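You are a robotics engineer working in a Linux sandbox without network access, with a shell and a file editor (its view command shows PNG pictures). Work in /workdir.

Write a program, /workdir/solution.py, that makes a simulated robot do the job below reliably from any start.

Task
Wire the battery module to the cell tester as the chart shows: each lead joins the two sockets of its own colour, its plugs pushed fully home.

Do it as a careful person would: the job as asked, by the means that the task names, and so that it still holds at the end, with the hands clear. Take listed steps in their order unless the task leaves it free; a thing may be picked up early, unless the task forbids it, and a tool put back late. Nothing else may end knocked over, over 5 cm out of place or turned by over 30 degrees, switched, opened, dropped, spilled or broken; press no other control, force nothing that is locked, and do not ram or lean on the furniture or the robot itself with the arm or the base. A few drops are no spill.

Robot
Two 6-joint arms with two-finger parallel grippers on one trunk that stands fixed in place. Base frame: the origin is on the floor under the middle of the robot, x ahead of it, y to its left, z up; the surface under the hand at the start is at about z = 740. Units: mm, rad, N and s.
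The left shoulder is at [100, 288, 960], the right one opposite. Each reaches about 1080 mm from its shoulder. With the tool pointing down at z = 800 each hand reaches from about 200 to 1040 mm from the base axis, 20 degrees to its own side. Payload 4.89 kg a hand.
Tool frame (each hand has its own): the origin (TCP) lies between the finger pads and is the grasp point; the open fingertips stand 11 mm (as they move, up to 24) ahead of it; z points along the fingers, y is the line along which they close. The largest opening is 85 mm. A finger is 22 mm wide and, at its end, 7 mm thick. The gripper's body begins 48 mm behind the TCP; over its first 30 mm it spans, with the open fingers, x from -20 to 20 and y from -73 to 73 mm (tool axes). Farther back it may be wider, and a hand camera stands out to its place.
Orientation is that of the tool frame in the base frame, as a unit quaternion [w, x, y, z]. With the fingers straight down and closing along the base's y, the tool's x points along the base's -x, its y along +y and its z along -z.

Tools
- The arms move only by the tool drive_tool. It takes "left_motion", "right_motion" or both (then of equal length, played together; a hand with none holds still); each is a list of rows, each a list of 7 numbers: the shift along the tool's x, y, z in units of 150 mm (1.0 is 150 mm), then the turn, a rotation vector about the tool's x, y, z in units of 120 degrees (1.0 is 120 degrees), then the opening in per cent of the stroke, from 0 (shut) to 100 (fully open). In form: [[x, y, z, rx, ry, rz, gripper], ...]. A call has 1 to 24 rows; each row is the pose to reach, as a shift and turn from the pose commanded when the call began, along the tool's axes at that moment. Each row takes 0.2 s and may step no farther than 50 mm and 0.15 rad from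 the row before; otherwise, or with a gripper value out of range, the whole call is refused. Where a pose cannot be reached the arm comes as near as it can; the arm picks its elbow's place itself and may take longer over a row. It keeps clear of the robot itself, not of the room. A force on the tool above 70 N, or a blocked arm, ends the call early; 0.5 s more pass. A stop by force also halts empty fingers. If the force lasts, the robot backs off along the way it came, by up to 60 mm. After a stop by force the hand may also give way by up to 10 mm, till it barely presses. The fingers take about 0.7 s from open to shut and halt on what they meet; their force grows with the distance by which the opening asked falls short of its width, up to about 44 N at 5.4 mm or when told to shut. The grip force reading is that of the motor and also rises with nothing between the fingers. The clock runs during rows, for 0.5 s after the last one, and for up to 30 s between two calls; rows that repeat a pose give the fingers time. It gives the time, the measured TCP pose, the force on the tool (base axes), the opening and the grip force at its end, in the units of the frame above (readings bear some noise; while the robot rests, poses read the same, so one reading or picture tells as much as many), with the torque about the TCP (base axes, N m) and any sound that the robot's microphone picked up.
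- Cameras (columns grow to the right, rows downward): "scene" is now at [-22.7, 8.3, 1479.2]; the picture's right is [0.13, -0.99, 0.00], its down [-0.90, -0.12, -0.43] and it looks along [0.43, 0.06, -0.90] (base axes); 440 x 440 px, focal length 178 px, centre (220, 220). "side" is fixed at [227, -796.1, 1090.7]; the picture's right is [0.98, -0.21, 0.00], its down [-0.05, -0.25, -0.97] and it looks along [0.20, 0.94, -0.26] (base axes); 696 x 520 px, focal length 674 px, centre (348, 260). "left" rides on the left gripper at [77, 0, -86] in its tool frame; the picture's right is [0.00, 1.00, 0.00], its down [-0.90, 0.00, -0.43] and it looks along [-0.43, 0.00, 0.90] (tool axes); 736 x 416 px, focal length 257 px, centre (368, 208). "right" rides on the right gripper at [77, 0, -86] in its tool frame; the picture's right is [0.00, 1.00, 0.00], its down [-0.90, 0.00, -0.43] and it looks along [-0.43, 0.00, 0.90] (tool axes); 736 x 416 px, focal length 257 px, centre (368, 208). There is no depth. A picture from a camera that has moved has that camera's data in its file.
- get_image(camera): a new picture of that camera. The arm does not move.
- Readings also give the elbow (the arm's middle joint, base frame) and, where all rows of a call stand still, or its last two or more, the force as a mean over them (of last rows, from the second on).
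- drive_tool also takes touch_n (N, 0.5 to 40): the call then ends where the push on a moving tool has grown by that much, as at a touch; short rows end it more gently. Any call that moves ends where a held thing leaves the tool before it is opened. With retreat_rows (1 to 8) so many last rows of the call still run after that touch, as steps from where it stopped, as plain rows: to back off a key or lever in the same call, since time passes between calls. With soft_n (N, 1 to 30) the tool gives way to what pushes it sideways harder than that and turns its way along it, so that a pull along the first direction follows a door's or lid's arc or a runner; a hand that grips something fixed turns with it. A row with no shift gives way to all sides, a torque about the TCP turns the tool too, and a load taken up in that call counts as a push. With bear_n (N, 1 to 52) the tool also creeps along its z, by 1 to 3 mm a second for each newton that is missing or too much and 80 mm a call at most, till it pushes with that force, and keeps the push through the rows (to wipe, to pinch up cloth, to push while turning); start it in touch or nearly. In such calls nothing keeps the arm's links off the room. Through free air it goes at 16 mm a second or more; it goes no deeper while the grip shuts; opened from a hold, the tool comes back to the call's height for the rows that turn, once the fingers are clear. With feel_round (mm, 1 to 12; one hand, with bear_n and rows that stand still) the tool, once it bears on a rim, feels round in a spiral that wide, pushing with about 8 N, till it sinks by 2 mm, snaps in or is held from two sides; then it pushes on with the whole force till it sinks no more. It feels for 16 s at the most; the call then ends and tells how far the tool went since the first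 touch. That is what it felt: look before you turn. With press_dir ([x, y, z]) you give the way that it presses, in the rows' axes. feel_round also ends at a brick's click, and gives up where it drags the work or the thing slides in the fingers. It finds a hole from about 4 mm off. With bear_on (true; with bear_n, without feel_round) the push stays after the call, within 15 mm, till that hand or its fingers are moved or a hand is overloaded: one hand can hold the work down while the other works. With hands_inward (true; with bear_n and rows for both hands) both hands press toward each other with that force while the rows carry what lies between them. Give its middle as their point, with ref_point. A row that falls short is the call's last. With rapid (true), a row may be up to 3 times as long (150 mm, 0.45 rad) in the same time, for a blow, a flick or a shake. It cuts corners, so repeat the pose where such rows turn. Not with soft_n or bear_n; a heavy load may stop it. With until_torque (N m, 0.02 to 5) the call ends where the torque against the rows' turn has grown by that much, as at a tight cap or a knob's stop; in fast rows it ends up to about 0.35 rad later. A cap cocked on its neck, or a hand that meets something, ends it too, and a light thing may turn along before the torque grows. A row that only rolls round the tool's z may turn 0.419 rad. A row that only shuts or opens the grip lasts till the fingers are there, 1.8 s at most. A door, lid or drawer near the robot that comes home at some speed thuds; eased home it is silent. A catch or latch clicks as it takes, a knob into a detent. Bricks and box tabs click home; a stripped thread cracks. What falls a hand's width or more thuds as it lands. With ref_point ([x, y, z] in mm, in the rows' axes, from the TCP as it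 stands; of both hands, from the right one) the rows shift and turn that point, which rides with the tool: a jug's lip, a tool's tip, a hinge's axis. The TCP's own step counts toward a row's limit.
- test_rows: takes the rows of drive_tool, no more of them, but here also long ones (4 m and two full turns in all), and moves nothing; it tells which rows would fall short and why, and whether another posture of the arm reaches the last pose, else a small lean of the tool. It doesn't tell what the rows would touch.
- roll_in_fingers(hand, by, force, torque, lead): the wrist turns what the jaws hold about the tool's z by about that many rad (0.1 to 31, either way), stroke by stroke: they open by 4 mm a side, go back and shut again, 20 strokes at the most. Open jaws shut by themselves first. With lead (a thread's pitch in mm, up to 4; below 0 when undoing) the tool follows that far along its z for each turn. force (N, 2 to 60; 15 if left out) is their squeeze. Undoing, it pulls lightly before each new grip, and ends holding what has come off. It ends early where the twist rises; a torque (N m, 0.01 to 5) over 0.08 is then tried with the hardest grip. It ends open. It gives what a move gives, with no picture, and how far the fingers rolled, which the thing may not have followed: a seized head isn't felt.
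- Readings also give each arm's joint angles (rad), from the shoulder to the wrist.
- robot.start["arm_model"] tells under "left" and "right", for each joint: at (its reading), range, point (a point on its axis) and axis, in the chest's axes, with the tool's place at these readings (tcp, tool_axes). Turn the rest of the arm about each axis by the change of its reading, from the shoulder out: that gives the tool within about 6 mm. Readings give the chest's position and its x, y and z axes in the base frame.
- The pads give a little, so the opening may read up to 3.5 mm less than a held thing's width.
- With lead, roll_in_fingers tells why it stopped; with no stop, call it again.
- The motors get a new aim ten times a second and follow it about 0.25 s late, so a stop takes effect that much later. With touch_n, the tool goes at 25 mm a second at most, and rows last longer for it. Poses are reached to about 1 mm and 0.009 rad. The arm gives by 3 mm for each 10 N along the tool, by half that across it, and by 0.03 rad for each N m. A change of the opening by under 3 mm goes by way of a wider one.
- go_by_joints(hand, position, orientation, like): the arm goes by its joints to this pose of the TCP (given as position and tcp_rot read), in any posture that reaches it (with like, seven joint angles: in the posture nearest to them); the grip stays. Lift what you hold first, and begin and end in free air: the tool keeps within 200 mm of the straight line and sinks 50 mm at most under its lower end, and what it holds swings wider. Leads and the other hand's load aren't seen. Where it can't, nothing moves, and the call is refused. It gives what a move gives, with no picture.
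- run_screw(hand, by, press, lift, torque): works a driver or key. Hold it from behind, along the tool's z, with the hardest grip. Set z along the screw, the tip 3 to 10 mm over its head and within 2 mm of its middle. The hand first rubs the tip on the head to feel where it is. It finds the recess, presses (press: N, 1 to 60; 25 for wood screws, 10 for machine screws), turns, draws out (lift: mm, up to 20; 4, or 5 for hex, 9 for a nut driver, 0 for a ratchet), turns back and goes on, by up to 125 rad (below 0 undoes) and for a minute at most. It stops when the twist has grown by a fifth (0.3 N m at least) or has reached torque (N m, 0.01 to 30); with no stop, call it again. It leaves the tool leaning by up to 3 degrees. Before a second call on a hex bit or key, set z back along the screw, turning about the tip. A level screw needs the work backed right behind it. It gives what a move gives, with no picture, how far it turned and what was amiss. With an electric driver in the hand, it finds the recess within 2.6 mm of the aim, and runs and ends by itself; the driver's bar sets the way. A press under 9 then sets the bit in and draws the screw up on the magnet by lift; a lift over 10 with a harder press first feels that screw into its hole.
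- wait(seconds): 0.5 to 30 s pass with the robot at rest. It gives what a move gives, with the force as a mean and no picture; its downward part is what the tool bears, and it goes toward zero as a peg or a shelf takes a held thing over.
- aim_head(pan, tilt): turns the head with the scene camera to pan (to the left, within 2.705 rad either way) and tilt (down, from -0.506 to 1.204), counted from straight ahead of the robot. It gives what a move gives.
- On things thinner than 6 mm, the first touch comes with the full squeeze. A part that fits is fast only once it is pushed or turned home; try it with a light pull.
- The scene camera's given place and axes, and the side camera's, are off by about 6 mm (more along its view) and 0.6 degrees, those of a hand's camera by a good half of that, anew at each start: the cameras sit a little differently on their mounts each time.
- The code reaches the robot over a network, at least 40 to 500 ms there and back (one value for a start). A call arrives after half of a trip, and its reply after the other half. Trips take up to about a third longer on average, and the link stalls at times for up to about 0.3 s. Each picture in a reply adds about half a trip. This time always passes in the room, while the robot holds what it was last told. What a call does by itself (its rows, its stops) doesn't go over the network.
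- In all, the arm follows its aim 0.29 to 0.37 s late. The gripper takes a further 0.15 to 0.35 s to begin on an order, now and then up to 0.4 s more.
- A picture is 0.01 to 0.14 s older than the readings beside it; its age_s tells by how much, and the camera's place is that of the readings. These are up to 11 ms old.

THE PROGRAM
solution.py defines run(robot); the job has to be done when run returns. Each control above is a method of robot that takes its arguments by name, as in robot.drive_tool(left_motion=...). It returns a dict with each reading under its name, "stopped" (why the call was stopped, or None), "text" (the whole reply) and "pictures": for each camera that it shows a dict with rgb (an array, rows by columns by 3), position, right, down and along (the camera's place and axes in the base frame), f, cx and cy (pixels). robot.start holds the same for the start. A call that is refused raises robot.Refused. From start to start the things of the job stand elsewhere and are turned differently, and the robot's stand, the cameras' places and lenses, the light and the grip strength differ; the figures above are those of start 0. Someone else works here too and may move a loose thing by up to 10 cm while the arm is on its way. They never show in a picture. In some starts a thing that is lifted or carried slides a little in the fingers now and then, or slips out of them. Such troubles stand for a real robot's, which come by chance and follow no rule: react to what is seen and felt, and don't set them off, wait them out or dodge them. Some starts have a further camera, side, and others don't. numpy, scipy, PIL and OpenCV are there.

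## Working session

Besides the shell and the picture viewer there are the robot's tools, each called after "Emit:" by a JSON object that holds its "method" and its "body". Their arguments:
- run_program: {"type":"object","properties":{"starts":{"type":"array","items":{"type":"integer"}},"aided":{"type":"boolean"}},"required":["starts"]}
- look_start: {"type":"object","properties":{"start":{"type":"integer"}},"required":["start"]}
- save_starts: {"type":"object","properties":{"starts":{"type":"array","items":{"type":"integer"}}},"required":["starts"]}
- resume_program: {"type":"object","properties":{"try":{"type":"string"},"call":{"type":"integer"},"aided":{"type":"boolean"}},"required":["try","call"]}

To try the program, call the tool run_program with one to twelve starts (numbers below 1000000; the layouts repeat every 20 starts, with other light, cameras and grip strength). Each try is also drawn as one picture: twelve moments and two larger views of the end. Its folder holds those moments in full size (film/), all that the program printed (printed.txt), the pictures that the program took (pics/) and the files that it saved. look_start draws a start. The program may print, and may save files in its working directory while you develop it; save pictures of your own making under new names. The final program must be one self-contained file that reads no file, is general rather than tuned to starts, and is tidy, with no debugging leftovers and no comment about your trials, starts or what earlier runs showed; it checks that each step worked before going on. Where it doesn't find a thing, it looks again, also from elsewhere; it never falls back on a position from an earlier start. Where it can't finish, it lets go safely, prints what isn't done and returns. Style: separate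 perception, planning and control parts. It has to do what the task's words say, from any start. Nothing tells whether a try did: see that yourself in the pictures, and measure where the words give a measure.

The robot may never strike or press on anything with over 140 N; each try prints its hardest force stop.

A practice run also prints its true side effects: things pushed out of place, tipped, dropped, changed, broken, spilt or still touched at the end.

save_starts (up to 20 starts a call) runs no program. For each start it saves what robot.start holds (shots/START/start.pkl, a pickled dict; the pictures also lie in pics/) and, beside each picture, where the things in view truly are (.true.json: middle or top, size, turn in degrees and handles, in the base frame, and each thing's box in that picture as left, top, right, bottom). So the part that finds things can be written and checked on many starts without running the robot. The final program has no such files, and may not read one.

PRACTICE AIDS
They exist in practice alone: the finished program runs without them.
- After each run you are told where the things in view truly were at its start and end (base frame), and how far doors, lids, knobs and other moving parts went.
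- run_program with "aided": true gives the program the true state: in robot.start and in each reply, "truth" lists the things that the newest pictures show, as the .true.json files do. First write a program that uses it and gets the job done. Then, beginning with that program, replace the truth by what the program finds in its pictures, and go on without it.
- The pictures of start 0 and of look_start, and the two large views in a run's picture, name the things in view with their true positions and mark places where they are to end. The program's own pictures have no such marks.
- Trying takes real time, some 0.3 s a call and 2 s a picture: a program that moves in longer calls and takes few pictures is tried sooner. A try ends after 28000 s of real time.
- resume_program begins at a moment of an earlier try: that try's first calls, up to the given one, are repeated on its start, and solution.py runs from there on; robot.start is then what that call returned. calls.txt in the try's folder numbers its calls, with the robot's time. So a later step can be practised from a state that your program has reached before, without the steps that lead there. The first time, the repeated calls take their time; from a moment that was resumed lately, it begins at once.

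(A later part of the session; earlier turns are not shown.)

View /workdir/dev/a.png

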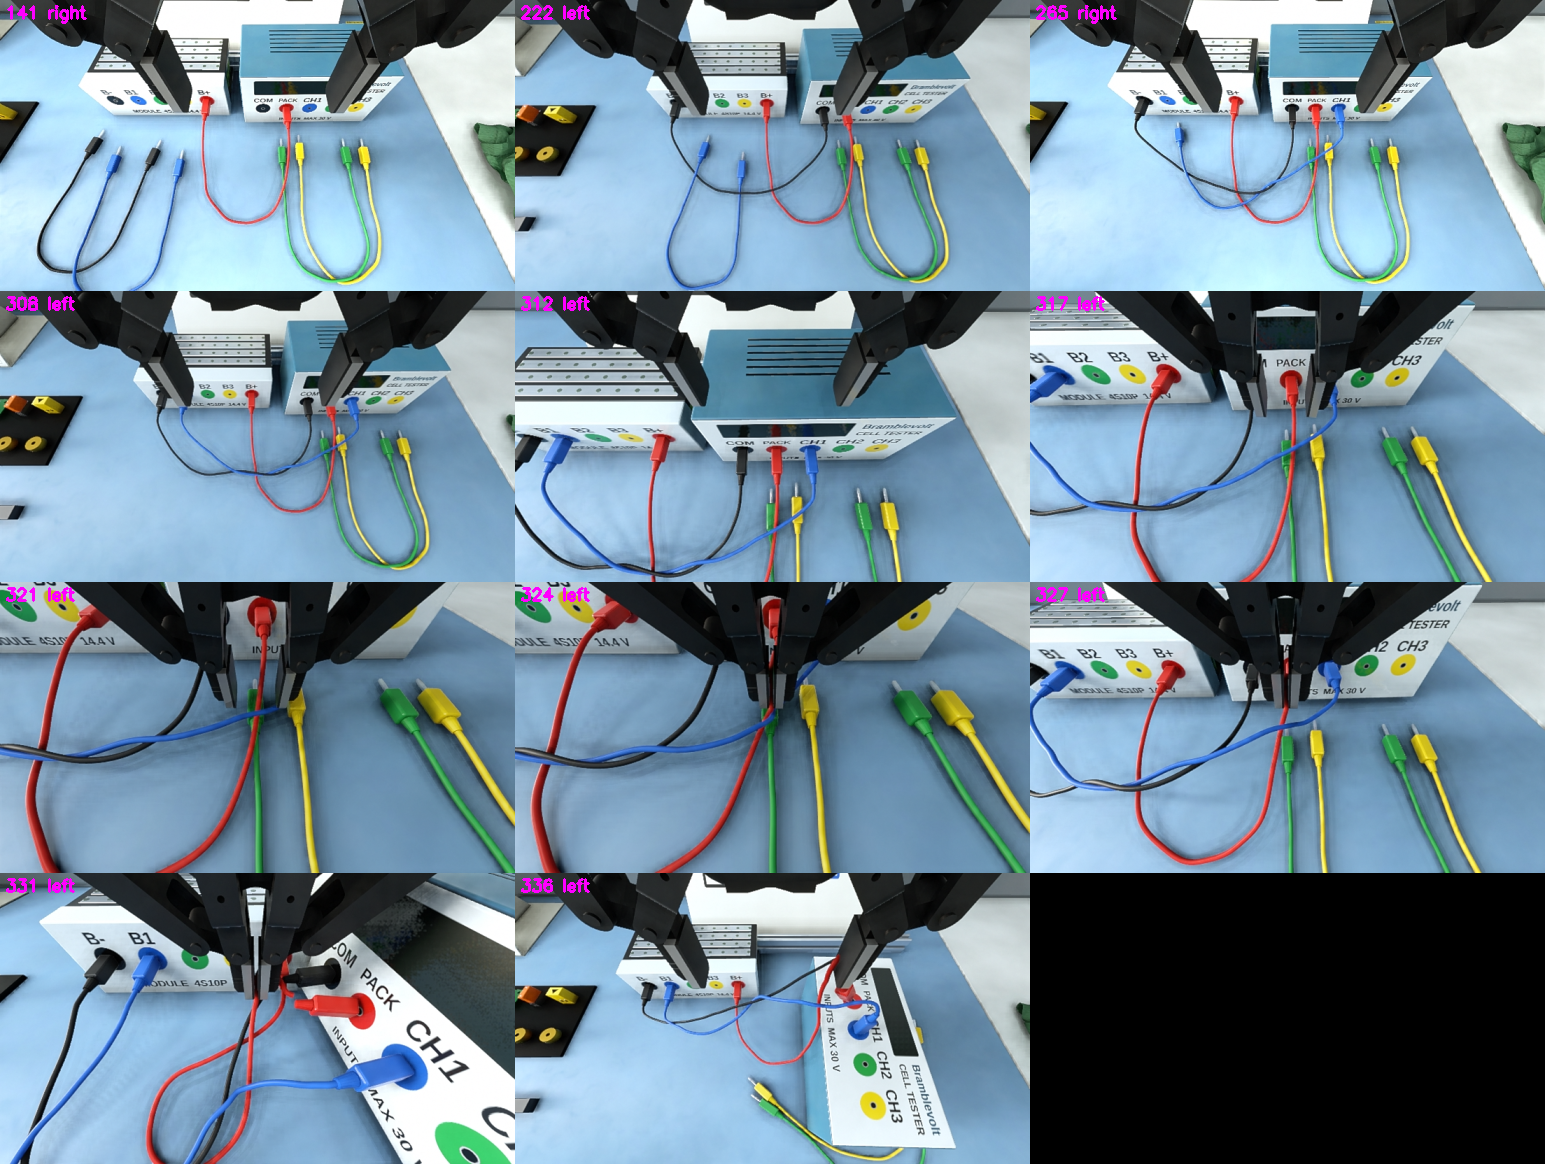

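View /workdir/dev/b.png

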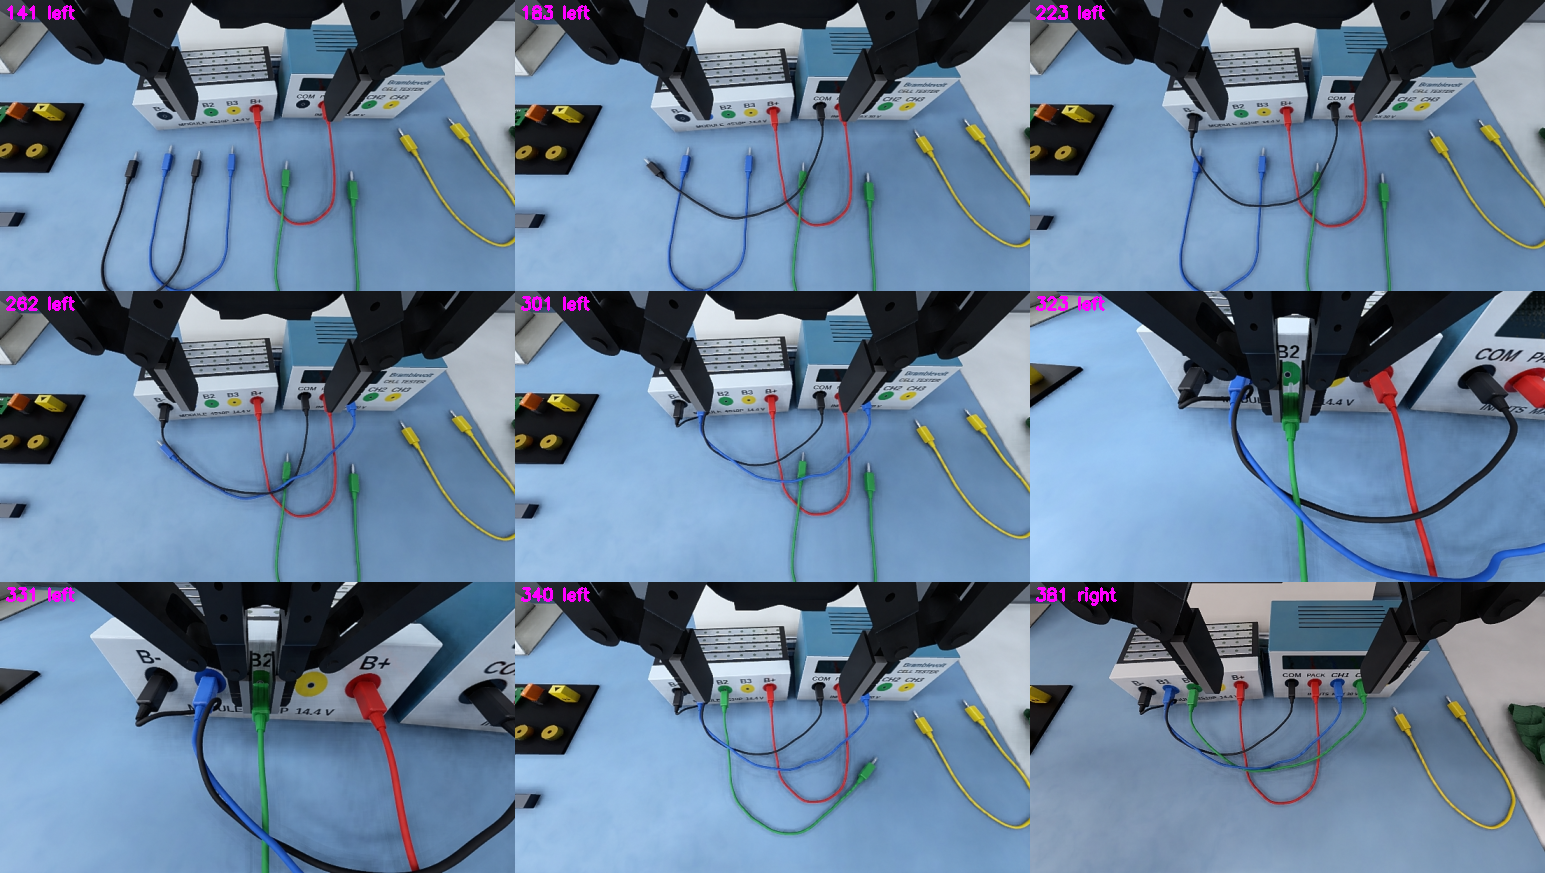

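```bash
cd /workdir && ls -la . src dev runs && cat src/p1.py
```

```text
.:
total 64
drwxr-xr-x  8 agent agent  4096 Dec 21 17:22 .
drwxr-xr-x 22 root  root   4096 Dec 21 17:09 ..
drwxr-xr-x  2 agent agent  4096 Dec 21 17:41 dev
drwxr-xr-x  2 agent agent  4096 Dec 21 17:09 pics
drwxr-xr-x 12 agent agent  4096 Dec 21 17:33 runs
drwxr-xr-x 22 agent agent  4096 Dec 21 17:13 shots
-rw-r--r--  1 agent agent 29506 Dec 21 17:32 solution.py
drwxr-xr-x  2 agent agent  4096 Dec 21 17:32 src
drwxr-xr-x  3 agent agent  4096 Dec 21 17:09 start0

dev:
total 10036
drwxr-xr-x 2 agent agent    4096 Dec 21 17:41 .
drwxr-xr-x 8 agent agent    4096 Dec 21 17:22 ..
-rw-r--r-- 1 agent agent 2349236 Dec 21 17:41 a.png
-rw-r--r-- 1 agent agent 1756131 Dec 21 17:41 b.png
-rw-r--r-- 1 agent agent    2138 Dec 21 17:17 ba0.py
-rw-r--r-- 1 agent agent    1155 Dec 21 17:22 ba1.py
-rw-r--r-- 1 agent agent    1701 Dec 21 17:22 ba2.py
-rw-r--r-- 1 agent agent     106 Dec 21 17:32 build.sh
-rw-r--r-- 1 agent agent    1483 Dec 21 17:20 cols.py
-rw-r--r-- 1 agent agent     291 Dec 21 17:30 common.py
-rw-r--r-- 1 agent agent     858 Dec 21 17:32 harness.py
-rw-r--r-- 1 agent agent    2071 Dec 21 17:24 lib0.py
-rw-r--r-- 1 agent agent     646 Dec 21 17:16 m.py
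-rw-r--r-- 1 agent agent     947 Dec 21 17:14 mont.py
-rw-r--r-- 1 agent agent     807 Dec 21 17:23 pl0.py
-rw-r--r-- 1 agent agent     935 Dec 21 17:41 rec.py
-rw-r--r-- 1 agent agent 3104939 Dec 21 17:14 scenes0.png
-rw-r--r-- 1 agent agent 2992275 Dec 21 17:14 scenes1.png
-rw-r--r-- 1 agent agent    1483 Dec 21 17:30 t1.py
-rw-r--r-- 1 agent agent     419 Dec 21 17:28 z.py

runs:
total 48
drwxr-xr-x 12 agent agent 4096 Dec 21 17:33 .
drwxr-xr-x  8 agent agent 4096 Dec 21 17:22 ..
drwxr-xr-x  4 agent agent 4096 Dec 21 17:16 002_start0
drwxr-xr-x  4 agent agent 4096 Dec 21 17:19 003_start0
drwxr-xr-x  4 agent agent 4096 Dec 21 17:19 003_start11
drwxr-xr-x  4 agent agent 4096 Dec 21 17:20 003_start14
drwxr-xr-x  4 agent agent 4096 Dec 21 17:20 003_start16
drwxr-xr-x  4 agent agent 4096 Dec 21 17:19 003_start28
drwxr-xr-x  4 agent agent 4096 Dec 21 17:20 003_start3
drwxr-xr-x  4 agent agent 4096 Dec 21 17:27 004_start0
drwxr-xr-x  4 agent agent 4096 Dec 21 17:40 005_start0
drwxr-xr-x  4 agent agent 4096 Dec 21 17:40 005_start3

src:
total 44
drwxr-xr-x 2 agent agent  4096 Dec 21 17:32 .
drwxr-xr-x 8 agent agent  4096 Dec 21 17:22 ..
-rw-r--r-- 1 agent agent 10453 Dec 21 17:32 p1.py
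-rw-r--r-- 1 agent agent  8273 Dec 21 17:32 p2.py
-rw-r--r-- 1 agent agent  9922 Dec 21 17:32 p3.py
"""Wire the battery module to the cell tester with five banana-plug leads."""
import itertools
from dataclasses import dataclass

import cv2
import numpy as np
from scipy.ndimage import map_coordinates
from scipy.optimize import least_squares
from scipy.spatial.transform import Rotation

COLOURS = ("black", "blue", "green", "yellow", "red")
UP = np.array([0.0, 0.0, 1.0])
BENCH_Z = 740.0
SOCKET_HEIGHT = 45.0
SOCKET_PITCH = 40.0
DISC_RADIUS = 12.5


def unit(v):
    return np.asarray(v, float) / np.linalg.norm(v)


def heading(yaw):
    return np.array([np.cos(yaw), np.sin(yaw), 0.0])


def leftward(yaw):
    return np.array([-np.sin(yaw), np.cos(yaw), 0.0])


def wrap(angle):
    return (angle + np.pi) % (2 * np.pi) - np.pi


def ramp(x, zero, one):
    return np.clip((x - zero) / (one - zero), 0.0, 1.0)


class View:
    def __init__(self, picture, mount=None):
        self.rgb = np.asarray(picture["rgb"])
        self.f = float(picture["f"])
        self.middle = np.array([picture["cx"], picture["cy"]]) - 0.5
        self.given_position = np.array(picture["position"], float)
        axes = np.array([picture[k] for k in ("right", "down", "along")], float).T
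        self.given_axes = Rotation.from_matrix(axes).as_matrix()
        self.set_mount(np.zeros(6) if mount is None else mount)
        self.hidden = np.zeros(self.rgb.shape[:2], bool)
        self._maps = None

    def set_mount(self, mount):
        self.position = self.given_position + self.given_axes @ mount[:3]
        self.axes = self.given_axes @ Rotation.from_rotvec(mount[3:6]).as_matrix()

    def depth(self, points):
        return (np.asarray(points) - self.position) @ self.axes[:, 2]

    def project(self, points):
        local = (np.asarray(points) - self.position) @ self.axes
        return self.middle + self.f * local[..., :2] / np.maximum(local[..., 2:], 1.0)

    def rays(self, pixels):
        flat = (np.asarray(pixels, float) - self.middle) / self.f
        return np.concatenate([flat, np.ones_like(flat[..., :1])], -1) @ self.axes.T

    def on_plane(self, pixels, point, normal):
        rays = self.rays(pixels)
        reach = (np.asarray(point) - self.position) @ normal / (rays @ normal)
        return self.position + rays * reach[..., None]

    def inside(self, pixels, margin=1.0):
        height, width = self.rgb.shape[:2]
        return ((pixels[..., 0] > margin) & (pixels[..., 0] < width - 1 - margin)
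                & (pixels[..., 1] > margin) & (pixels[..., 1] < height - 1 - margin))

    @property
    def maps(self):
        if self._maps is None:
            self._maps = colour_maps(self.rgb)
        return self._maps


def sample(image, pixels):
    where = [pixels[..., 1], pixels[..., 0]]
    if image.ndim == 2:
        return map_coordinates(image, where, order=1, mode="nearest")
    return np.stack([sample(image[..., k], pixels) for k in range(image.shape[2])], -1)


def colour_maps(rgb):
    smooth = cv2.GaussianBlur(rgb.astype(np.float32), (0, 0), 0.7)
    hue, saturation, value = cv2.split(cv2.cvtColor(smooth / 255, cv2.COLOR_RGB2HSV))
    mat = (abs(hue - 210) < 25) & (saturation > 0.12) & (saturation < 0.6) & (value > 0.25)
    bench = np.median(smooth[mat], 0) if mat.sum() > 500 else np.array([100.0, 130.0, 160.0])
    r, g, b = cv2.split((smooth + 4) / (bench + 4).astype(np.float32))

    def hued(middle, width, pale):
        off = abs((hue - middle + 180) % 360 - 180)
        return (ramp(off, width + 8, width - 8) * ramp(saturation, pale - 0.1, pale + 0.1)
                * ramp(value, 0.06, 0.14))

    maps = {"red": hued(355, 25, 0.36), "yellow": hued(54, 22, 0.33), "green": hued(140, 32, 0.3)}
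    maps["blue"] = hued(221, 18, 0.4) * ramp(g / b, 0.9, 0.78) * ramp(b, 0.3, 0.45)
    chroma = (smooth.max(2) - smooth.min(2)) / max(bench[2] - bench[0], 30.0)
    maps["black"] = ramp(b, 0.7, 0.45) * ramp(chroma, 0.65, 0.35)
    maps["white"] = ramp(saturation, 0.36, 0.24) * ramp(r, 0.6, 0.85)
    maps["mat"] = (ramp(abs(hue - 210), 45, 30) * ramp(saturation, 0.06, 0.12) * ramp(r / b, 1.4, 1.3)
                   * (1 - maps["blue"]) * (1 - maps["black"]))
    maps["smooth"] = smooth
    maps["bench"] = bench
    return maps


@dataclass
class Panel:
    centre: np.ndarray
    yaw: float
    order: tuple

    def socket(self, colour):
        return self.centre + (2 - self.order.index(colour)) * SOCKET_PITCH * leftward(self.yaw)

    def ring(self, colour, radii, count):
        angles = np.arange(count) * 2 * np.pi / count
        spokes = np.outer(np.cos(angles), leftward(self.yaw)) + np.outer(np.sin(angles), UP)
        return self.socket(colour) + spokes[:, None] * np.asarray(radii)[None, :, None], angles


def find_panels(view, level):
    """Rows of five differently coloured discs on white, at the sockets' height."""
    cell = 2.0
    xs = view.position[0] + np.arange(40.0, 560.0, cell)
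    ys = view.position[1] + np.arange(-450.0, 450.0, cell)
    grid = np.stack([*np.meshgrid(xs, ys, indexing="ij"), np.full((len(xs), len(ys)), level)], -1)

    def on_ring(names, radius, degrees):
        stack = np.dstack([view.maps[name] * ~view.hidden for name in names])
        total = 0
        for angle in np.radians(degrees):
            pixels = view.project(grid + radius * np.array([0, np.cos(angle), np.sin(angle)]))
            total = total + cv2.remap(stack, pixels.astype(np.float32), None, cv2.INTER_LINEAR)
        return total / len(degrees)

    on_white = on_ring(["white"], 16.0, [-45, -10, 25, 155, 190, 225])
    inner = range(0, 360, 45)
    discs = np.dstack([on_ring(COLOURS[:4], 9.5, inner), on_ring(COLOURS[4:], 9.5, inner)])
    discs *= on_white[..., None]

    def slots(image, yaw):
        shifts = [(2 - k) * SOCKET_PITCH / cell * leftward(yaw) for k in range(5)]
        return [cv2.warpAffine(image, np.array([[1, 0, -s[1]], [0, 1, -s[0]]]), image.shape[1::-1])
                for s in shifts]

    yaws = np.radians(np.arange(-36, 37, 2))
    rows = np.array([sum(slots(discs.max(2), yaw)) for yaw in yaws])
    panels = []
    for _ in range(4):
        k, i, j = np.unravel_index(rows.argmax(), rows.shape)
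        rows[:, np.linalg.norm(grid - grid[i, j], axis=-1) < 170] = 0
        where = grid[i, j] + np.outer(2 - np.arange(5), SOCKET_PITCH * leftward(yaws[k]))
        match = sample(discs, ((where[:, :2] - grid[0, 0, :2]) / cell)[:, ::-1])
        order = max(itertools.permutations(range(5)), key=lambda p: match[range(5), p].sum())
        if match[range(5), order].min() > 0.25 and match[range(5), order].mean() > 0.45:
            panels.append(Panel(grid[i, j].copy(), yaws[k], tuple(COLOURS[c] for c in order)))
    return panels


def locate_disc(view, panel, colour, search=3.0, least=0.55):
    """Pixel of a socket's middle, from the rim of its disc; None if too little rim shows."""
    radii = np.arange(DISC_RADIUS - search - 1.5, DISC_RADIUS + search + 1.5, 0.1)
    points, angles = panel.ring(colour, radii, 72)
    pixels = view.project(points)
    seen = view.inside(pixels).all(1) & (sample(view.hidden.astype(np.float32), pixels[:, ::10]).max(1) < 0.5)
    colours = sample(view.maps["smooth"], pixels)
    inner = sample(view.maps[colour], pixels[:, 0]) > 0.4
    if (seen & inner).mean() < least:
        return None
    disc = np.median(colours[seen & inner, 0], 0)
    ends = colours[seen, -1]
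    face = np.median(ends[ends.min(1) >= np.median(ends.min(1))], 0)
    if face.min() < disc.min() + 15:
        return None
    share = (colours - disc) @ (face - disc) / np.sum((face - disc) ** 2)
    first = np.argmax(share > 0.5, 1)
    spoke = np.arange(len(angles))
    beyond = np.minimum(first + 12, len(radii) - 1)
    good = seen & inner & (first > 0) & (share[spoke, beyond] > 0.7)
    if good.mean() < least:
        return None
    low, high = share[spoke, first - 1][good], share[spoke, first][good]
    rim = radii[first[good]] - 0.1 * (high - 0.5) / (high - low)
    flat = np.c_[np.cos(angles[good]), np.sin(angles[good])] * rim[:, None]
    fit = least_squares(lambda c: np.r_[np.hypot(*(flat - c[:2]).T) - c[2], c[2] - DISC_RADIUS],
                        [0, 0, DISC_RADIUS], loss="cauchy", f_scale=0.25)
    if np.sum(abs(fit.fun) < 0.45) < least * len(angles) or abs(fit.x[2] - DISC_RADIUS) > 1.2:
        return None
    return view.project(panel.socket(colour) + fit.x[0] * leftward(panel.yaw) + fit.x[1] * UP)


def sight_discs(views, panel, search, least):
    sightings = [(view, colour, locate_disc(view, panel, colour, search, least))
                 for view in views for colour in COLOURS]
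    return [s for s in sightings if s[2] is not None]


def calibrate(views, panel):
    """Solve for the camera's true mount and the panel's pose from several views of its discs."""
    x = np.r_[panel.centre, panel.yaw, np.zeros(6)]

    def apply(x):
        for view in views:
            view.set_mount(x[4:])
        return Panel(x[:3].copy(), x[3], panel.order)

    def residuals(x):
        trial = apply(x)
        misses = [view.project(trial.socket(colour)) - pixel for view, colour, pixel in sightings]
        return np.concatenate(misses + [x[4:7] * 0.03, x[7:] * 25, [(x[2] - panel.centre[2]) * 0.01]])

    for search in (6, 6, 3, 2):
        sightings = sight_discs(views, apply(x), search, 0.65)
        if len(sightings) < 4:
            return None
        fit = least_squares(residuals, x, loss="soft_l1", f_scale=0.3, x_scale="jac")
        x = fit.x
    error = np.sqrt(np.mean(fit.fun ** 2))
    print("calibration", len(sightings), x.round(4), round(error, 3))
    if len(sightings) < 2.5 * len(views) or error > 0.6:
        return None
    return x[4:], apply(x)


def track_panel(view, panel, least_discs=2):
    """The panel's pose as this view shows it; None if its discs aren't near where they were."""
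    x = np.zeros(3)

    def shifted(x):
        return Panel(panel.centre + [x[0], x[1], 0], panel.yaw + x[2], panel.order)

    def residuals(x):
        misses = [view.project(shifted(x).socket(colour)) - pixel for _, colour, pixel in sightings]
        return np.concatenate(misses + [x * [0.05, 0.05, 15]])

    for search in (5, 2):
        sightings = sight_discs([view], shifted(x), search, 0.4)
        if len(sightings) < least_discs:
            return None
        fit = least_squares(residuals, x, loss="soft_l1", f_scale=0.3, x_scale=[1, 1, 0.02])
        x = fit.x
    return shifted(x) if np.median(abs(fit.fun)) < 0.8 else None
```

```bash
cd /workdir && cat src/p2.py src/p3.py
```

```text
BODY_HALF = np.array([14.0, 6.0, 6.0])
PIN_TIP = 33.5
RELIEF_END = -25.0


@dataclass
class Plug:
    colour: str
    centre: np.ndarray
    axes: np.ndarray
    misfit: float = 0.0

    @property
    def yaw(self):
        return float(np.arctan2(self.axes[1, 0], self.axes[0, 0]))

    @property
    def pitch(self):
        return float(np.arcsin(self.axes[2, 0]))

    def point(self, along):
        return self.centre + along * self.axes[:, 0]

    def moved(self, step):
        turn = Rotation.from_rotvec(step[3:]).as_matrix()
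        return Plug(self.colour, self.centre + self.axes @ step[:3], self.axes @ turn)


def level_axes(yaw):
    return np.column_stack([heading(yaw), leftward(yaw), UP])


def rounded_box(half, radius):
    signs = np.array(list(itertools.product((-1, 1), repeat=3)))
    bulges = np.vstack([np.eye(3), (1 - np.eye(3)) / np.sqrt(2)])
    return np.vstack([signs * (half - radius + radius * bulge) for bulge in bulges])


def turned_part(*stations):
    angles = np.arange(12) * np.pi / 6
    return np.array([[x, r * np.cos(a), r * np.sin(a)] for x, r in stations for a in angles])


BODY = rounded_box(BODY_HALF, 1.2)
RELIEF = turned_part((-14, 4.5), (RELIEF_END, 2.6))
STUB = turned_part((RELIEF_END, 1.8), (RELIEF_END - 14, 1.8))
PIN = turned_part((14, 1.8), (27, 2.0), (32, 1.5), (PIN_TIP, 0.7))


def outline_distance(view, points, pixels):
    """Signed distance in pixels to the outline of the points' convex hull; negative inside."""
    flat = view.project(points)
    hull = flat[cv2.convexHull(flat.astype(np.float32), returnPoints=False)[:, 0]]
    edges = np.roll(hull, -1, 0) - hull
    normals = edges[:, ::-1] * [1, -1] / (np.linalg.norm(edges, axis=1, keepdims=True) + 1e-9)
    return (pixels @ normals.T - np.sum(normals * hull, 1)).max(-1)


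def plug_distance(view, plug, pixels, parts=(BODY, RELIEF, STUB)):
    return np.min([outline_distance(view, plug.centre + part @ plug.axes.T, pixels) for part in parts], 0)


def cover(distance, softness=0.6):
    return 0.5 - 0.5 * np.tanh(distance / (2 * softness))


def pixels_near(view, points, margin):
    flat = view.project(points)
    height, width = view.rgb.shape[:2]
    low = np.clip(np.floor(flat.min(0) - margin), 0, [width, height]).astype(int)
    high = np.clip(np.ceil(flat.max(0) + margin), 0, [width, height]).astype(int)
    return np.mgrid[low[0]:high[0], low[1]:high[1]].reshape(2, -1).T


def gripper_mask(view, tcp, tool, gap):
    mask = np.zeros(view.rgb.shape[:2], np.uint8)
    tip = 24.0 - 13.0 * (gap / 85.0) ** 2
    for sign in (-1, 1):
        finger = [[x, sign * (gap / 2 + y), z] for x in (-12, 12)
                  for y, z in ((-0.5, tip + 1), (9, tip + 1), (-0.5, tip - 40), (16, tip - 30))]
        links = [[x, sign * y, z] for x in (-21, 21)
                 for y, z in ((gap / 2, tip - 40), (gap / 2 + 34, tip - 38), (5, -70), (75, -55))]
        for part in (finger, links):
            outline = cv2.convexHull(view.project(tcp + np.array(part) @ tool.T).astype(np.float32))
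            cv2.fillConvexPoly(mask, np.round(outline).astype(np.int32), 1)
    return cv2.dilate(mask, np.ones((3, 3), np.uint8)) > 0


def plug_evidence(view, plug, margin):
    """The pixels round a plug's body, and how much each has the plug's colour."""
    scale = view.f / max(view.depth(plug.centre), 40.0)
    pixels = pixels_near(view, plug.centre + np.vstack([BODY, RELIEF]) @ plug.axes.T, margin * scale)
    pixels = pixels[plug_distance(view, plug, pixels, (BODY, RELIEF)) < margin * scale]
    pixels = pixels[~view.hidden[pixels[:, 1], pixels[:, 0]]]
    own = view.maps[plug.colour][pixels[:, 1], pixels[:, 0]]
    other = np.max([view.maps[c][pixels[:, 1], pixels[:, 0]] for c in COLOURS
                    if c not in (plug.colour, "black")], 0)
    weight = np.clip(1 - 0.8 * other, 0, 1)
    return pixels, own, weight


def fit_plug(views, plug, spread, margins=(6.0, 3.5)):
    """Fit a plug's outline to its colour. spread: how far each of its six freedoms may go."""
    spread = np.asarray(spread, float)
    free = spread > 0
    step = np.zeros(6)
    for margin in margins:
        evidence = [(view, *plug_evidence(view, plug.moved(step), margin)) for view in views]
        if min(len(e[1]) for e in evidence) < 40:
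            return None

        def residuals(x):
            step[free] = x
            trial = plug.moved(step)
            misses = [(cover(plug_distance(view, trial, pixels)) - own) * weight
                      for view, pixels, own, weight in evidence]
            return np.concatenate(misses + [x / spread[free]])

        scale = np.array([1, 1, 1, 0.05, 0.05, 0.05])[free]
        fit = least_squares(residuals, step[free], x_scale=scale, max_nfev=12, ftol=1e-3)
        step[free] = fit.x
    found = plug.moved(step)
    misfits = []
    for view, pixels, own, weight in evidence:
        model = cover(plug_distance(view, found, pixels))
        misfits.append(np.sum(((model - own) * weight) ** 2) / max(np.sum(model * weight), 1.0))
    found.misfit = max(misfits)
    return found


ON_BENCH = (50, 50, 0, 0, 0, 2)


def plug_candidates(view, colour, bench_z):
    """Places on the bench where the colour is wider than a cable."""
    xs, ys = (np.arange(-330.0, 330.0, 1.5) + view.position[k] for k in (0, 1))
    grid = np.stack([*np.meshgrid(xs, ys, indexing="ij"), np.full((len(xs), len(ys)), bench_z + 7)], -1)
    pixels = view.project(grid).astype(np.float32)
    top = cv2.remap(view.maps[colour] * ~view.hidden, pixels[..., 0], pixels[..., 1], cv2.INTER_LINEAR)
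    top[view.depth(grid) < 50] = 0
    thick = cv2.morphologyEx(top, cv2.MORPH_OPEN, cv2.getStructuringElement(cv2.MORPH_ELLIPSE, (5, 5)))
    mass = cv2.GaussianBlur(thick, (0, 0), 4.0)
    peaks = (mass == cv2.dilate(mass, np.ones((9, 9), np.uint8))) & (mass > 0.25)
    peaks &= cv2.blur(top, (33, 33)) < 0.5
    places = []
    for place in grid[peaks] - UP:
        if all(np.linalg.norm(place - other) > 8 for other in places):
            places.append(place)
    return places


def pin_contrast(view, plug):
    """How much greyer than the blue bench the place of the pin is."""
    along = np.array([plug.point(a) for a in np.arange(22.0, 32.0, 1.5)])
    shift = plug.axes[:, 1]

    def greyness(offset):
        r, _, b = (sample(view.maps["smooth"], view.project(along + offset * shift)) + 5).T
        return np.median(np.log(r / b))

    return max(greyness(o) for o in (-1, 0, 1)) - min(greyness(-5), greyness(5))


def bench_share(view, place):
    """How much of a ring round the place is bare bench."""
    angles = np.arange(24) * np.pi / 12
    pixels = view.project(place + 24 * np.c_[np.cos(angles), np.sin(angles), 0 * angles])
    pixels = pixels[view.inside(pixels) & (sample(view.hidden.astype(np.float32), pixels) < 0.5)]
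    return sample(view.maps["mat"], pixels).mean() if len(pixels) else 0.0


def find_plugs(view, colour, bench_z, allowed):
    plugs = []
    for place in plug_candidates(view, colour, bench_z):
        if not allowed(place) or not view.inside(view.project(place), 12) or bench_share(view, place) < 0.3:
            continue
        scale = view.f / view.depth(place)
        pixels = pixels_near(view, place[None], 30 * scale)
        pixels = pixels[(pixels % max(1, round(scale))).sum(1) == 0]
        gain = 2 * view.maps[colour][pixels[:, 1], pixels[:, 0]] - 1
        trials = [Plug(colour, place + slide * heading(yaw), level_axes(yaw))
                  for yaw in np.radians(np.arange(0, 360, 15)) for slide in (-2, 3)]
        best = max(trials, key=lambda t: gain @ cover(plug_distance(view, t, pixels), 1.0))
        fits = [fit_plug([view], Plug(colour, place, level_axes(best.yaw + flip)), ON_BENCH)
                for flip in (0, np.pi)]
        fits = [f for f in fits if f is not None]
        if fits:
            plugs.append(min(fits, key=lambda f: f.misfit - 0.3 * np.clip(pin_contrast(view, f), 0, 0.25)))
    kept = []
    for plug in sorted(plugs, key=lambda p: p.misfit):
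        plug.misfit += 0.12 * ramp(pin_contrast(view, plug), 0.14, 0.06)
        if plug.misfit < 0.25 and all(np.linalg.norm(plug.centre - other.centre) > 11 for other in kept):
            kept.append(plug)
    return sorted(kept, key=lambda p: p.misfit)


FINGER_REACH = 23.9
TILT = np.radians(12)


def tool_axes(yaw=0.0, tilt=0.0, roll=0.0):
    """Fingers down, leaning toward the heading by tilt, with the camera on the near side."""
    return Rotation.from_euler("ZXY", [yaw, roll, -tilt]).as_matrix() @ np.diag([-1.0, 1.0, -1.0])


class Arm:
    def __init__(self, robot, side):
        self.robot, self.side = robot, side
        self.sign = 1 if side == "left" else -1
        self.mount = None
        self._read(robot.start)
        self.aim, self.aim_axes = self.position, self.axes
        self.opening = min(self.gap, 85.0)

    def _read(self, reply):
        self.position = np.array(reply[self.side + "_position"], float)
        w, x, y, z = reply[self.side + "_tcp_rot"]
        self.axes = Rotation.from_quat([x, y, z, w]).as_matrix()
        self.force = np.array(reply[self.side + "_force"], float)
        self.gap = float(reply[self.side + "_finger_gap"])

    def move(self, position=None, axes=None, opening=None, step=45.0, hold=0, loaded=False, **options):
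        """Go straight to a pose; returns why the move was stopped, or None."""
        goal = self.aim if position is None else np.asarray(position, float)
        goal_axes = self.aim_axes if axes is None else axes
        self.opening = self.opening if opening is None else float(np.clip(opening, 0, 85))
        while True:
            shift = self.aim_axes.T @ (goal - self.aim)
            turn = Rotation.from_matrix(self.aim_axes.T @ goal_axes).as_rotvec()
            count = int(np.ceil(max(np.linalg.norm(shift) / step, np.linalg.norm(turn) / 0.14, 1)))
            shares = np.minimum(np.arange(1, min(count + hold, 24) + 1) / count, 1.0)
            rows = [[*(shift * s / 150), *(turn * s / np.radians(120)), self.opening / 0.85] for s in shares]
            reply = self.robot.drive_tool(**{self.side + "_motion": np.array(rows).tolist()}, **options)
            self._read(reply)
            if reply["stopped"] or "bear_n" in options:
                self.aim, self.aim_axes = self.position, self.axes
                return reply["stopped"]
            self.aim = self.aim + self.aim_axes @ shift * shares[-1]
            self.aim_axes = self.aim_axes @ Rotation.from_rotvec(turn * shares[-1]).as_matrix()
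            if shares[-1] == 1:
                break
        if not loaded:
            self.aim = self.aim + 0.4 * (self.position - self.aim)
            drift = Rotation.from_matrix(self.axes @ self.aim_axes.T).as_rotvec()
            self.aim_axes = Rotation.from_rotvec(0.3 * drift).as_matrix() @ self.aim_axes
        return None

    def settle_at(self, position, axes, tolerance, **options):
        stopped = self.move(position, axes, **options)
        for _ in range(3):
            if stopped or np.all(abs(self.position - position) < tolerance):
                break
            stopped = self.move(position, axes)
        return stopped

    def look(self):
        self._read(self.robot.wait(seconds=0.5))
        view = View(self.robot.get_image(camera=self.side)["pictures"][self.side], self.mount)
        view.hidden = gripper_mask(view, self.position, self.axes, self.gap)
        return view


class Job:
    def __init__(self, robot):
        self.robot = robot
        self.arms = [Arm(robot, "left"), Arm(robot, "right")]
        self.active = None
        self.panels = []
        self.bench_z = BENCH_Z
        self.done = set()

    def park(self, arm):
        arm.move([*arm.aim[:2], max(arm.aim[2], 950)])
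        arm.move([380, 540 * arm.sign, 1040], tool_axes(), 85)

    def use(self, arm):
        if self.active is not arm and self.active is not None:
            self.park(self.active)
        self.active = arm

    def travel(self, arm, position, axes, opening):
        if arm.aim[2] < 900:
            arm.move([*arm.aim[:2], 910])
        arm.move([*position[:2], max(position[2], 910)], axes, opening)
        if position[2] < 910:
            arm.move(position, axes, step=25)

    def set_up(self):
        for arm in self.arms:
            self.park(arm)
        for arm in self.arms:
            self.use(arm)
            for y in (100, 0, 200, -100):
                arm.move([410, y * arm.sign, 980], tool_axes(0, 0.3))
                panels = find_panels(arm.look(), BENCH_Z + SOCKET_HEIGHT)
                print(panels)
                if len(panels) == 2:
                    break
            panel = max(panels, key=lambda p: arm.sign * p.centre[1])
            views = []
            for back, side, up, yaw, tilt, roll in ((120, 0, 150, 0, 15, 0), (90, 45, 95, -32, 20, 0),
                                                    (100, 0, 80, 0, 42, 22), (90, -45, 95, 32, 20, 0),
                                                    (100, 0, 80, 0, 42, -22), (75, 0, 60, 0, 20, 0),
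                                                    (95, 0, 110, 0, 0, 0)):
                arm.move(panel.centre + level_axes(panel.yaw) @ [-back, side, up],
                         tool_axes(*np.radians([yaw, tilt, roll]) + [panel.yaw, 0, 0]))
                views.append(arm.look())
            arm.mount, panel = calibrate(views, panel)
            self.panels.append(panel)
        self.bench_z = np.mean([p.centre[2] for p in self.panels]) - SOCKET_HEIGHT

    def allowed(self, place):
        return all((place - p.centre) @ heading(p.yaw) < -12 or abs((place - p.centre) @ leftward(p.yaw)) > 130
                   for p in self.panels)

    def survey(self, arm):
        middle = np.mean([p.centre for p in self.panels], 0)
        self.travel(arm, [middle[0] - 125, middle[1] + 40 * arm.sign, 960], tool_axes(), 85)
        view = arm.look()
        return {c: find_plugs(view, c, self.bench_z, self.allowed)[:2 - sum((c, k) in self.done for k in (0, 1))]
                for c in COLOURS}

    def grasp_pose(self, plug):
        axes = tool_axes(plug.yaw, TILT)
        tip = plug.point(-1.0)
        tip[2] = self.bench_z + 1.3 + 11 * np.sin(TILT)
        return tip - FINGER_REACH * axes[:, 2], axes

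    def pick(self, arm, plug):
        self.travel(arm, [*(plug.centre + 70 * heading(0))[:2], 900], tool_axes(), 85)
        top = arm.look()
        plug = fit_plug([top], plug, ON_BENCH)
        position, axes = self.grasp_pose(plug)
        self.travel(arm, position + 70 * UP, axes, 28)
        near = arm.look()
        both = fit_plug([top, near], plug, (50, 50, 3, 0.3, 0.3, 2))
        plug = fit_plug([near], plug, ON_BENCH)
        print("pick", plug.colour, plug.centre.round(1), round(plug.yaw, 3), round(plug.misfit, 3), both.centre.round(1),
              Rotation.from_matrix(both.axes).as_euler("ZYX").round(3), round(both.misfit, 3))
        position, axes = self.grasp_pose(plug)
        arm.move(position + 20 * UP, axes, step=15)
        stopped = arm.move(position, axes, step=5, touch_n=4)
        arm.look()
        arm.move(opening=0, hold=1, loaded=True)
        arm.look()
        print("  grip", stopped, arm.gap, (arm.position - position).round(1))
        centre = arm.axes.T @ (plug.centre - arm.position)
        centre[1] = 0
        pitch = np.arcsin(arm.axes[2, 0])
        return centre, pitch

    def insert(self, arm, colour, index, centre, pitch):
        def pose(depth):
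            panel = self.panels[index]
            axes = tool_axes(panel.yaw, -pitch)
            return panel.socket(colour) + (depth - PIN_TIP) * heading(panel.yaw) - axes @ centre, axes

        arm.move(arm.aim + 70 * UP, step=15)
        arm.look()
        position, axes = pose(-14)
        stopped = arm.move(position + 30 * UP, axes, step=10, touch_n=6)
        print("  carry", stopped, arm.force, arm.gap)
        arm.move(*pose(-10), step=10)
        panel = track_panel(arm.look(), self.panels[index], 1)
        print("  panel", None if panel is None else ((panel.centre - self.panels[index].centre).round(2), round(panel.yaw - self.panels[index].yaw, 4)))
        self.panels[index] = panel or self.panels[index]
        if arm.gap < 8:
            return False
        arm.settle_at(*pose(-3), 0.7)
        arm.look()
        for depth in (7, 20, 26):
            arm.move(*pose(depth), step=3, loaded=True)
            miss = level_axes(self.panels[index].yaw).T @ (arm.position - pose(0)[0])
            print("  push", depth, miss.round(1), arm.force)
            if miss[0] < 3:
                arm.look()
                arm.move(*pose(-20))
                return False
        arm.look()
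        arm.move(arm.position, step=3, loaded=True)
        arm.move(opening=24, hold=1)
        arm.move(arm.aim + 50 * UP, step=15)
        arm.look()
        return True

    def wire(self):
        self.set_up()
        for colour in ("red", "black", "blue", "green", "yellow"):
            for _ in range(3):
                todo = [k for k in (0, 1) if (colour, k) not in self.done]
                if not todo:
                    break
                plugs = sorted(self.survey(self.active)[colour], key=lambda p: -p.centre[1])
                print(colour, todo, [(p.centre.round(), round(p.yaw, 2), round(p.misfit, 2)) for p in plugs])
                if len(plugs) < len(todo):
                    break
                pairs = list(zip(plugs, todo))
                plug, index = max(pairs, key=lambda q: abs(q[0].centre[1] - self.panels[q[1]].socket(colour)[1]))
                ends = np.array([plug.centre, self.panels[index].socket(colour)])
                arm = min(self.arms, key=lambda a: np.linalg.norm(ends[:, :2] - [60, 420 * a.sign], axis=1).max()
                          - 80 * (a is self.active))
                self.use(arm)
                if self.insert(arm, colour, index, *self.pick(arm, plug)):
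                    self.done.add((colour, index))
                else:
                    arm.move(opening=30, hold=1)
        self.survey(self.active)
        self.park(self.active)
        print(len(self.done))


def run(robot):
    Job(robot).wire()
```

```bash
cd /workdir && cat dev/harness.py dev/build.sh dev/rec.py dev/m.py dev/common.py dev/t1.py; ls runs/005_start0 runs/005_start3 | head -60; ls shots/0 shots/0/pics
```

```text
# ---- dev harness
import pickle as _pk, builtins as _b, traceback as _tb, time as _tm, zlib as _z
_out = None
_rec = []
def print(*a, **k):
    if _out: _b.print(f"[{len(_rec)}]", *a, file=_out, flush=True)
    else: _b.print(f"[{len(_rec)}]", *a)
class _Rec:
    def __init__(s, r): s._r = r; s.start = r.start; s.Refused = r.Refused
    def __getattr__(s, n):
        def f(**k):
            o = getattr(s._r, n)(**k); _rec.append((n, k, o)); return o
        return f
_run = run
def run(robot):
    global _out
    _out = open("out.txt", "w"); np.set_printoptions(suppress=True, linewidth=200, legacy="1.25")
    t = _tm.time()
    try: _run(_Rec(robot))
    except Exception: print(_tb.format_exc()); _b.print("CRASH")
    print("real", round(_tm.time() - t), "cpu", round(_tm.process_time()))
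    _pk.dump((robot.start, _rec), open("rec.pkl", "wb"))
cd /workdir; cat src/p1.py src/p2.py src/p3.py dev/harness.py > solution.py; python3 -c "import solution"
# usage: rec.py rundir cols scale idx...   (idx: call numbers of pictures, a:b for all in the range)
import sys,pickle,cv2,numpy as np
st,rec=pickle.load(open(sys.argv[1]+'/rec.pkl','rb'))
cols=int(sys.argv[2]); sc=float(sys.argv[3]); idx=[]
P=[i+1 for i,r in enumerate(rec) if r[0]=='get_image']
for a in sys.argv[4:]:
    if ':' in a: lo,hi=map(int,a.split(':')); idx+=[i for i in P if lo<=i<=hi]
    else: idx.append(max(i for i in P if i<=int(a)))
ims=[]
for i in idx:
    c,p=list(rec[i-1][2]['pictures'].items())[0]
    im=p['rgb'][::-1,::-1,::-1] if c in('left','right') else p['rgb'][...,::-1]
    im=cv2.resize(im.copy(),(int(736*sc),int(416*sc)),interpolation=cv2.INTER_AREA if sc<1 else cv2.INTER_CUBIC)
    cv2.putText(im,f'{i} {c}',(5,18),0,.55,(255,0,255),2); ims.append(im)
while len(ims)%cols: ims.append(0*ims[0])
cv2.imwrite('/workdir/dev/a.png',np.vstack([np.hstack(ims[r:r+cols]) for r in range(0,len(ims),cols)]))
import sys,cv2,numpy as np
out=sys.argv[1]; cols=int(sys.argv[2]); sc=float(sys.argv[3]); fs=sys.argv[4:]
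ims=[]
for f in fs:
    im=cv2.imread(f)
    if im.shape[:2]==(416,736): im=im[::-1,::-1].copy()
    im=cv2.resize(im,None,fx=sc,fy=sc,interpolation=cv2.INTER_CUBIC if sc>1 else cv2.INTER_AREA)
    cv2.putText(im,f.split('/')[-1],(5,18),0,.55,(255,0,255),2)
    ims.append(im)
H=max(i.shape[0] for i in ims); W=max(i.shape[1] for i in ims)
ims=[np.pad(i,((0,H-i.shape[0]),(0,W-i.shape[1]),(0,0))) for i in ims]
while len(ims)%cols: ims.append(0*ims[0])
cv2.imwrite(out,np.vstack([np.hstack(ims[r:r+cols]) for r in range(0,len(ims),cols)]))
import pickle,time,sys,glob,json
def draw(im,v,plug,col=(255,0,255),s=1):
    for part in (BODY,RELIEF,PIN):
        h=cv2.convexHull(((v.project(plug.centre+part@plug.axes.T)+.5)*s-.5).astype(np.float32))
        cv2.polylines(im,[np.round(h*16).astype(np.int32)],True,col,1,cv2.LINE_AA,4)
exec(open('src/p1.py').read()+open('src/p2.py').read()+open('dev/common.py').read())
M={(3,'right'):[2.4552,0.8612,8.1558,0.0026,-0.0052,-0.003],(3,'left'):[1.0088,-0.042,0.6121,-0.0027,-0.0086,0.0035],(16,'left'):[-1.0561,0.0346,-0.0527,-0.0007,0.0028,0.0048],(16,'right'):[2.8377,1.6919,7.478,0.0008,-0.0003,-0.0004]}
out=[]
for (st,side),m in M.items():
    L=pickle.load(open(f'runs/003_start{st}/log.pkl','rb'))
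    T=[t for t in json.load(open(f'shots/{st}/pics/000_scene.true.json'))['things'] if 'plug' in t['name']]
    for k in (0,9):
        o=[o for o in L if side in o['pictures']][k]; v=View(o['pictures'][side],np.array(m)); rd=o['reading']; q=rd[side+'_tcp_rot']
        v.hidden=gripper_mask(v,np.array(rd[side+'_position']),Rotation.from_quat(q[1:]+q[:1]).as_matrix(),rd[side+'_finger_gap'])
        im=v.rgb.copy(); im[v.hidden]=im[v.hidden]//2+[60,0,0]; t0=time.time(); s=''
        for c in COLOURS:
            for p in find_plugs(v,c,740,lambda x:x[0]<(540 if st==3 else 635)):
                t=min([t for t in T if c in t['name']],key=lambda t:np.linalg.norm(p.centre-t['centre']))
                e=p.point(4.5)-t['centre']
                s+=f" {c[:3]} {e[0]:.1f},{e[1]:.1f},{np.degrees(wrap(p.yaw-np.radians(t['yaw']+90))):.0f} m{p.misfit:.2f} p{pin_contrast(v,p):.2f};"; draw(im,v,p)
        print(st,side,k,round(time.time()-t0,1),s); out.append(im[::-1,::-1])
cv2.imwrite('dev/a.png',np.vstack([np.hstack(out[i:i+2]) for i in range(0,8,2)])[...,::-1])
runs/005_start0:
calls.txt
film
film.png
out.txt
pics
printed.txt
rec.pkl
solution.py

runs/005_start3:
calls.txt
film
film.png
out.txt
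pics
printed.txt
rec.pkl
solution.py
shots/0:
pics
start.pkl

shots/0/pics:
000_left.json
000_left.png
000_left.true.json
000_right.json
000_right.png
000_right.true.json
000_scene.json
000_scene.png
000_scene.true.json
000_side.json
000_side.png
000_side.true.json
```

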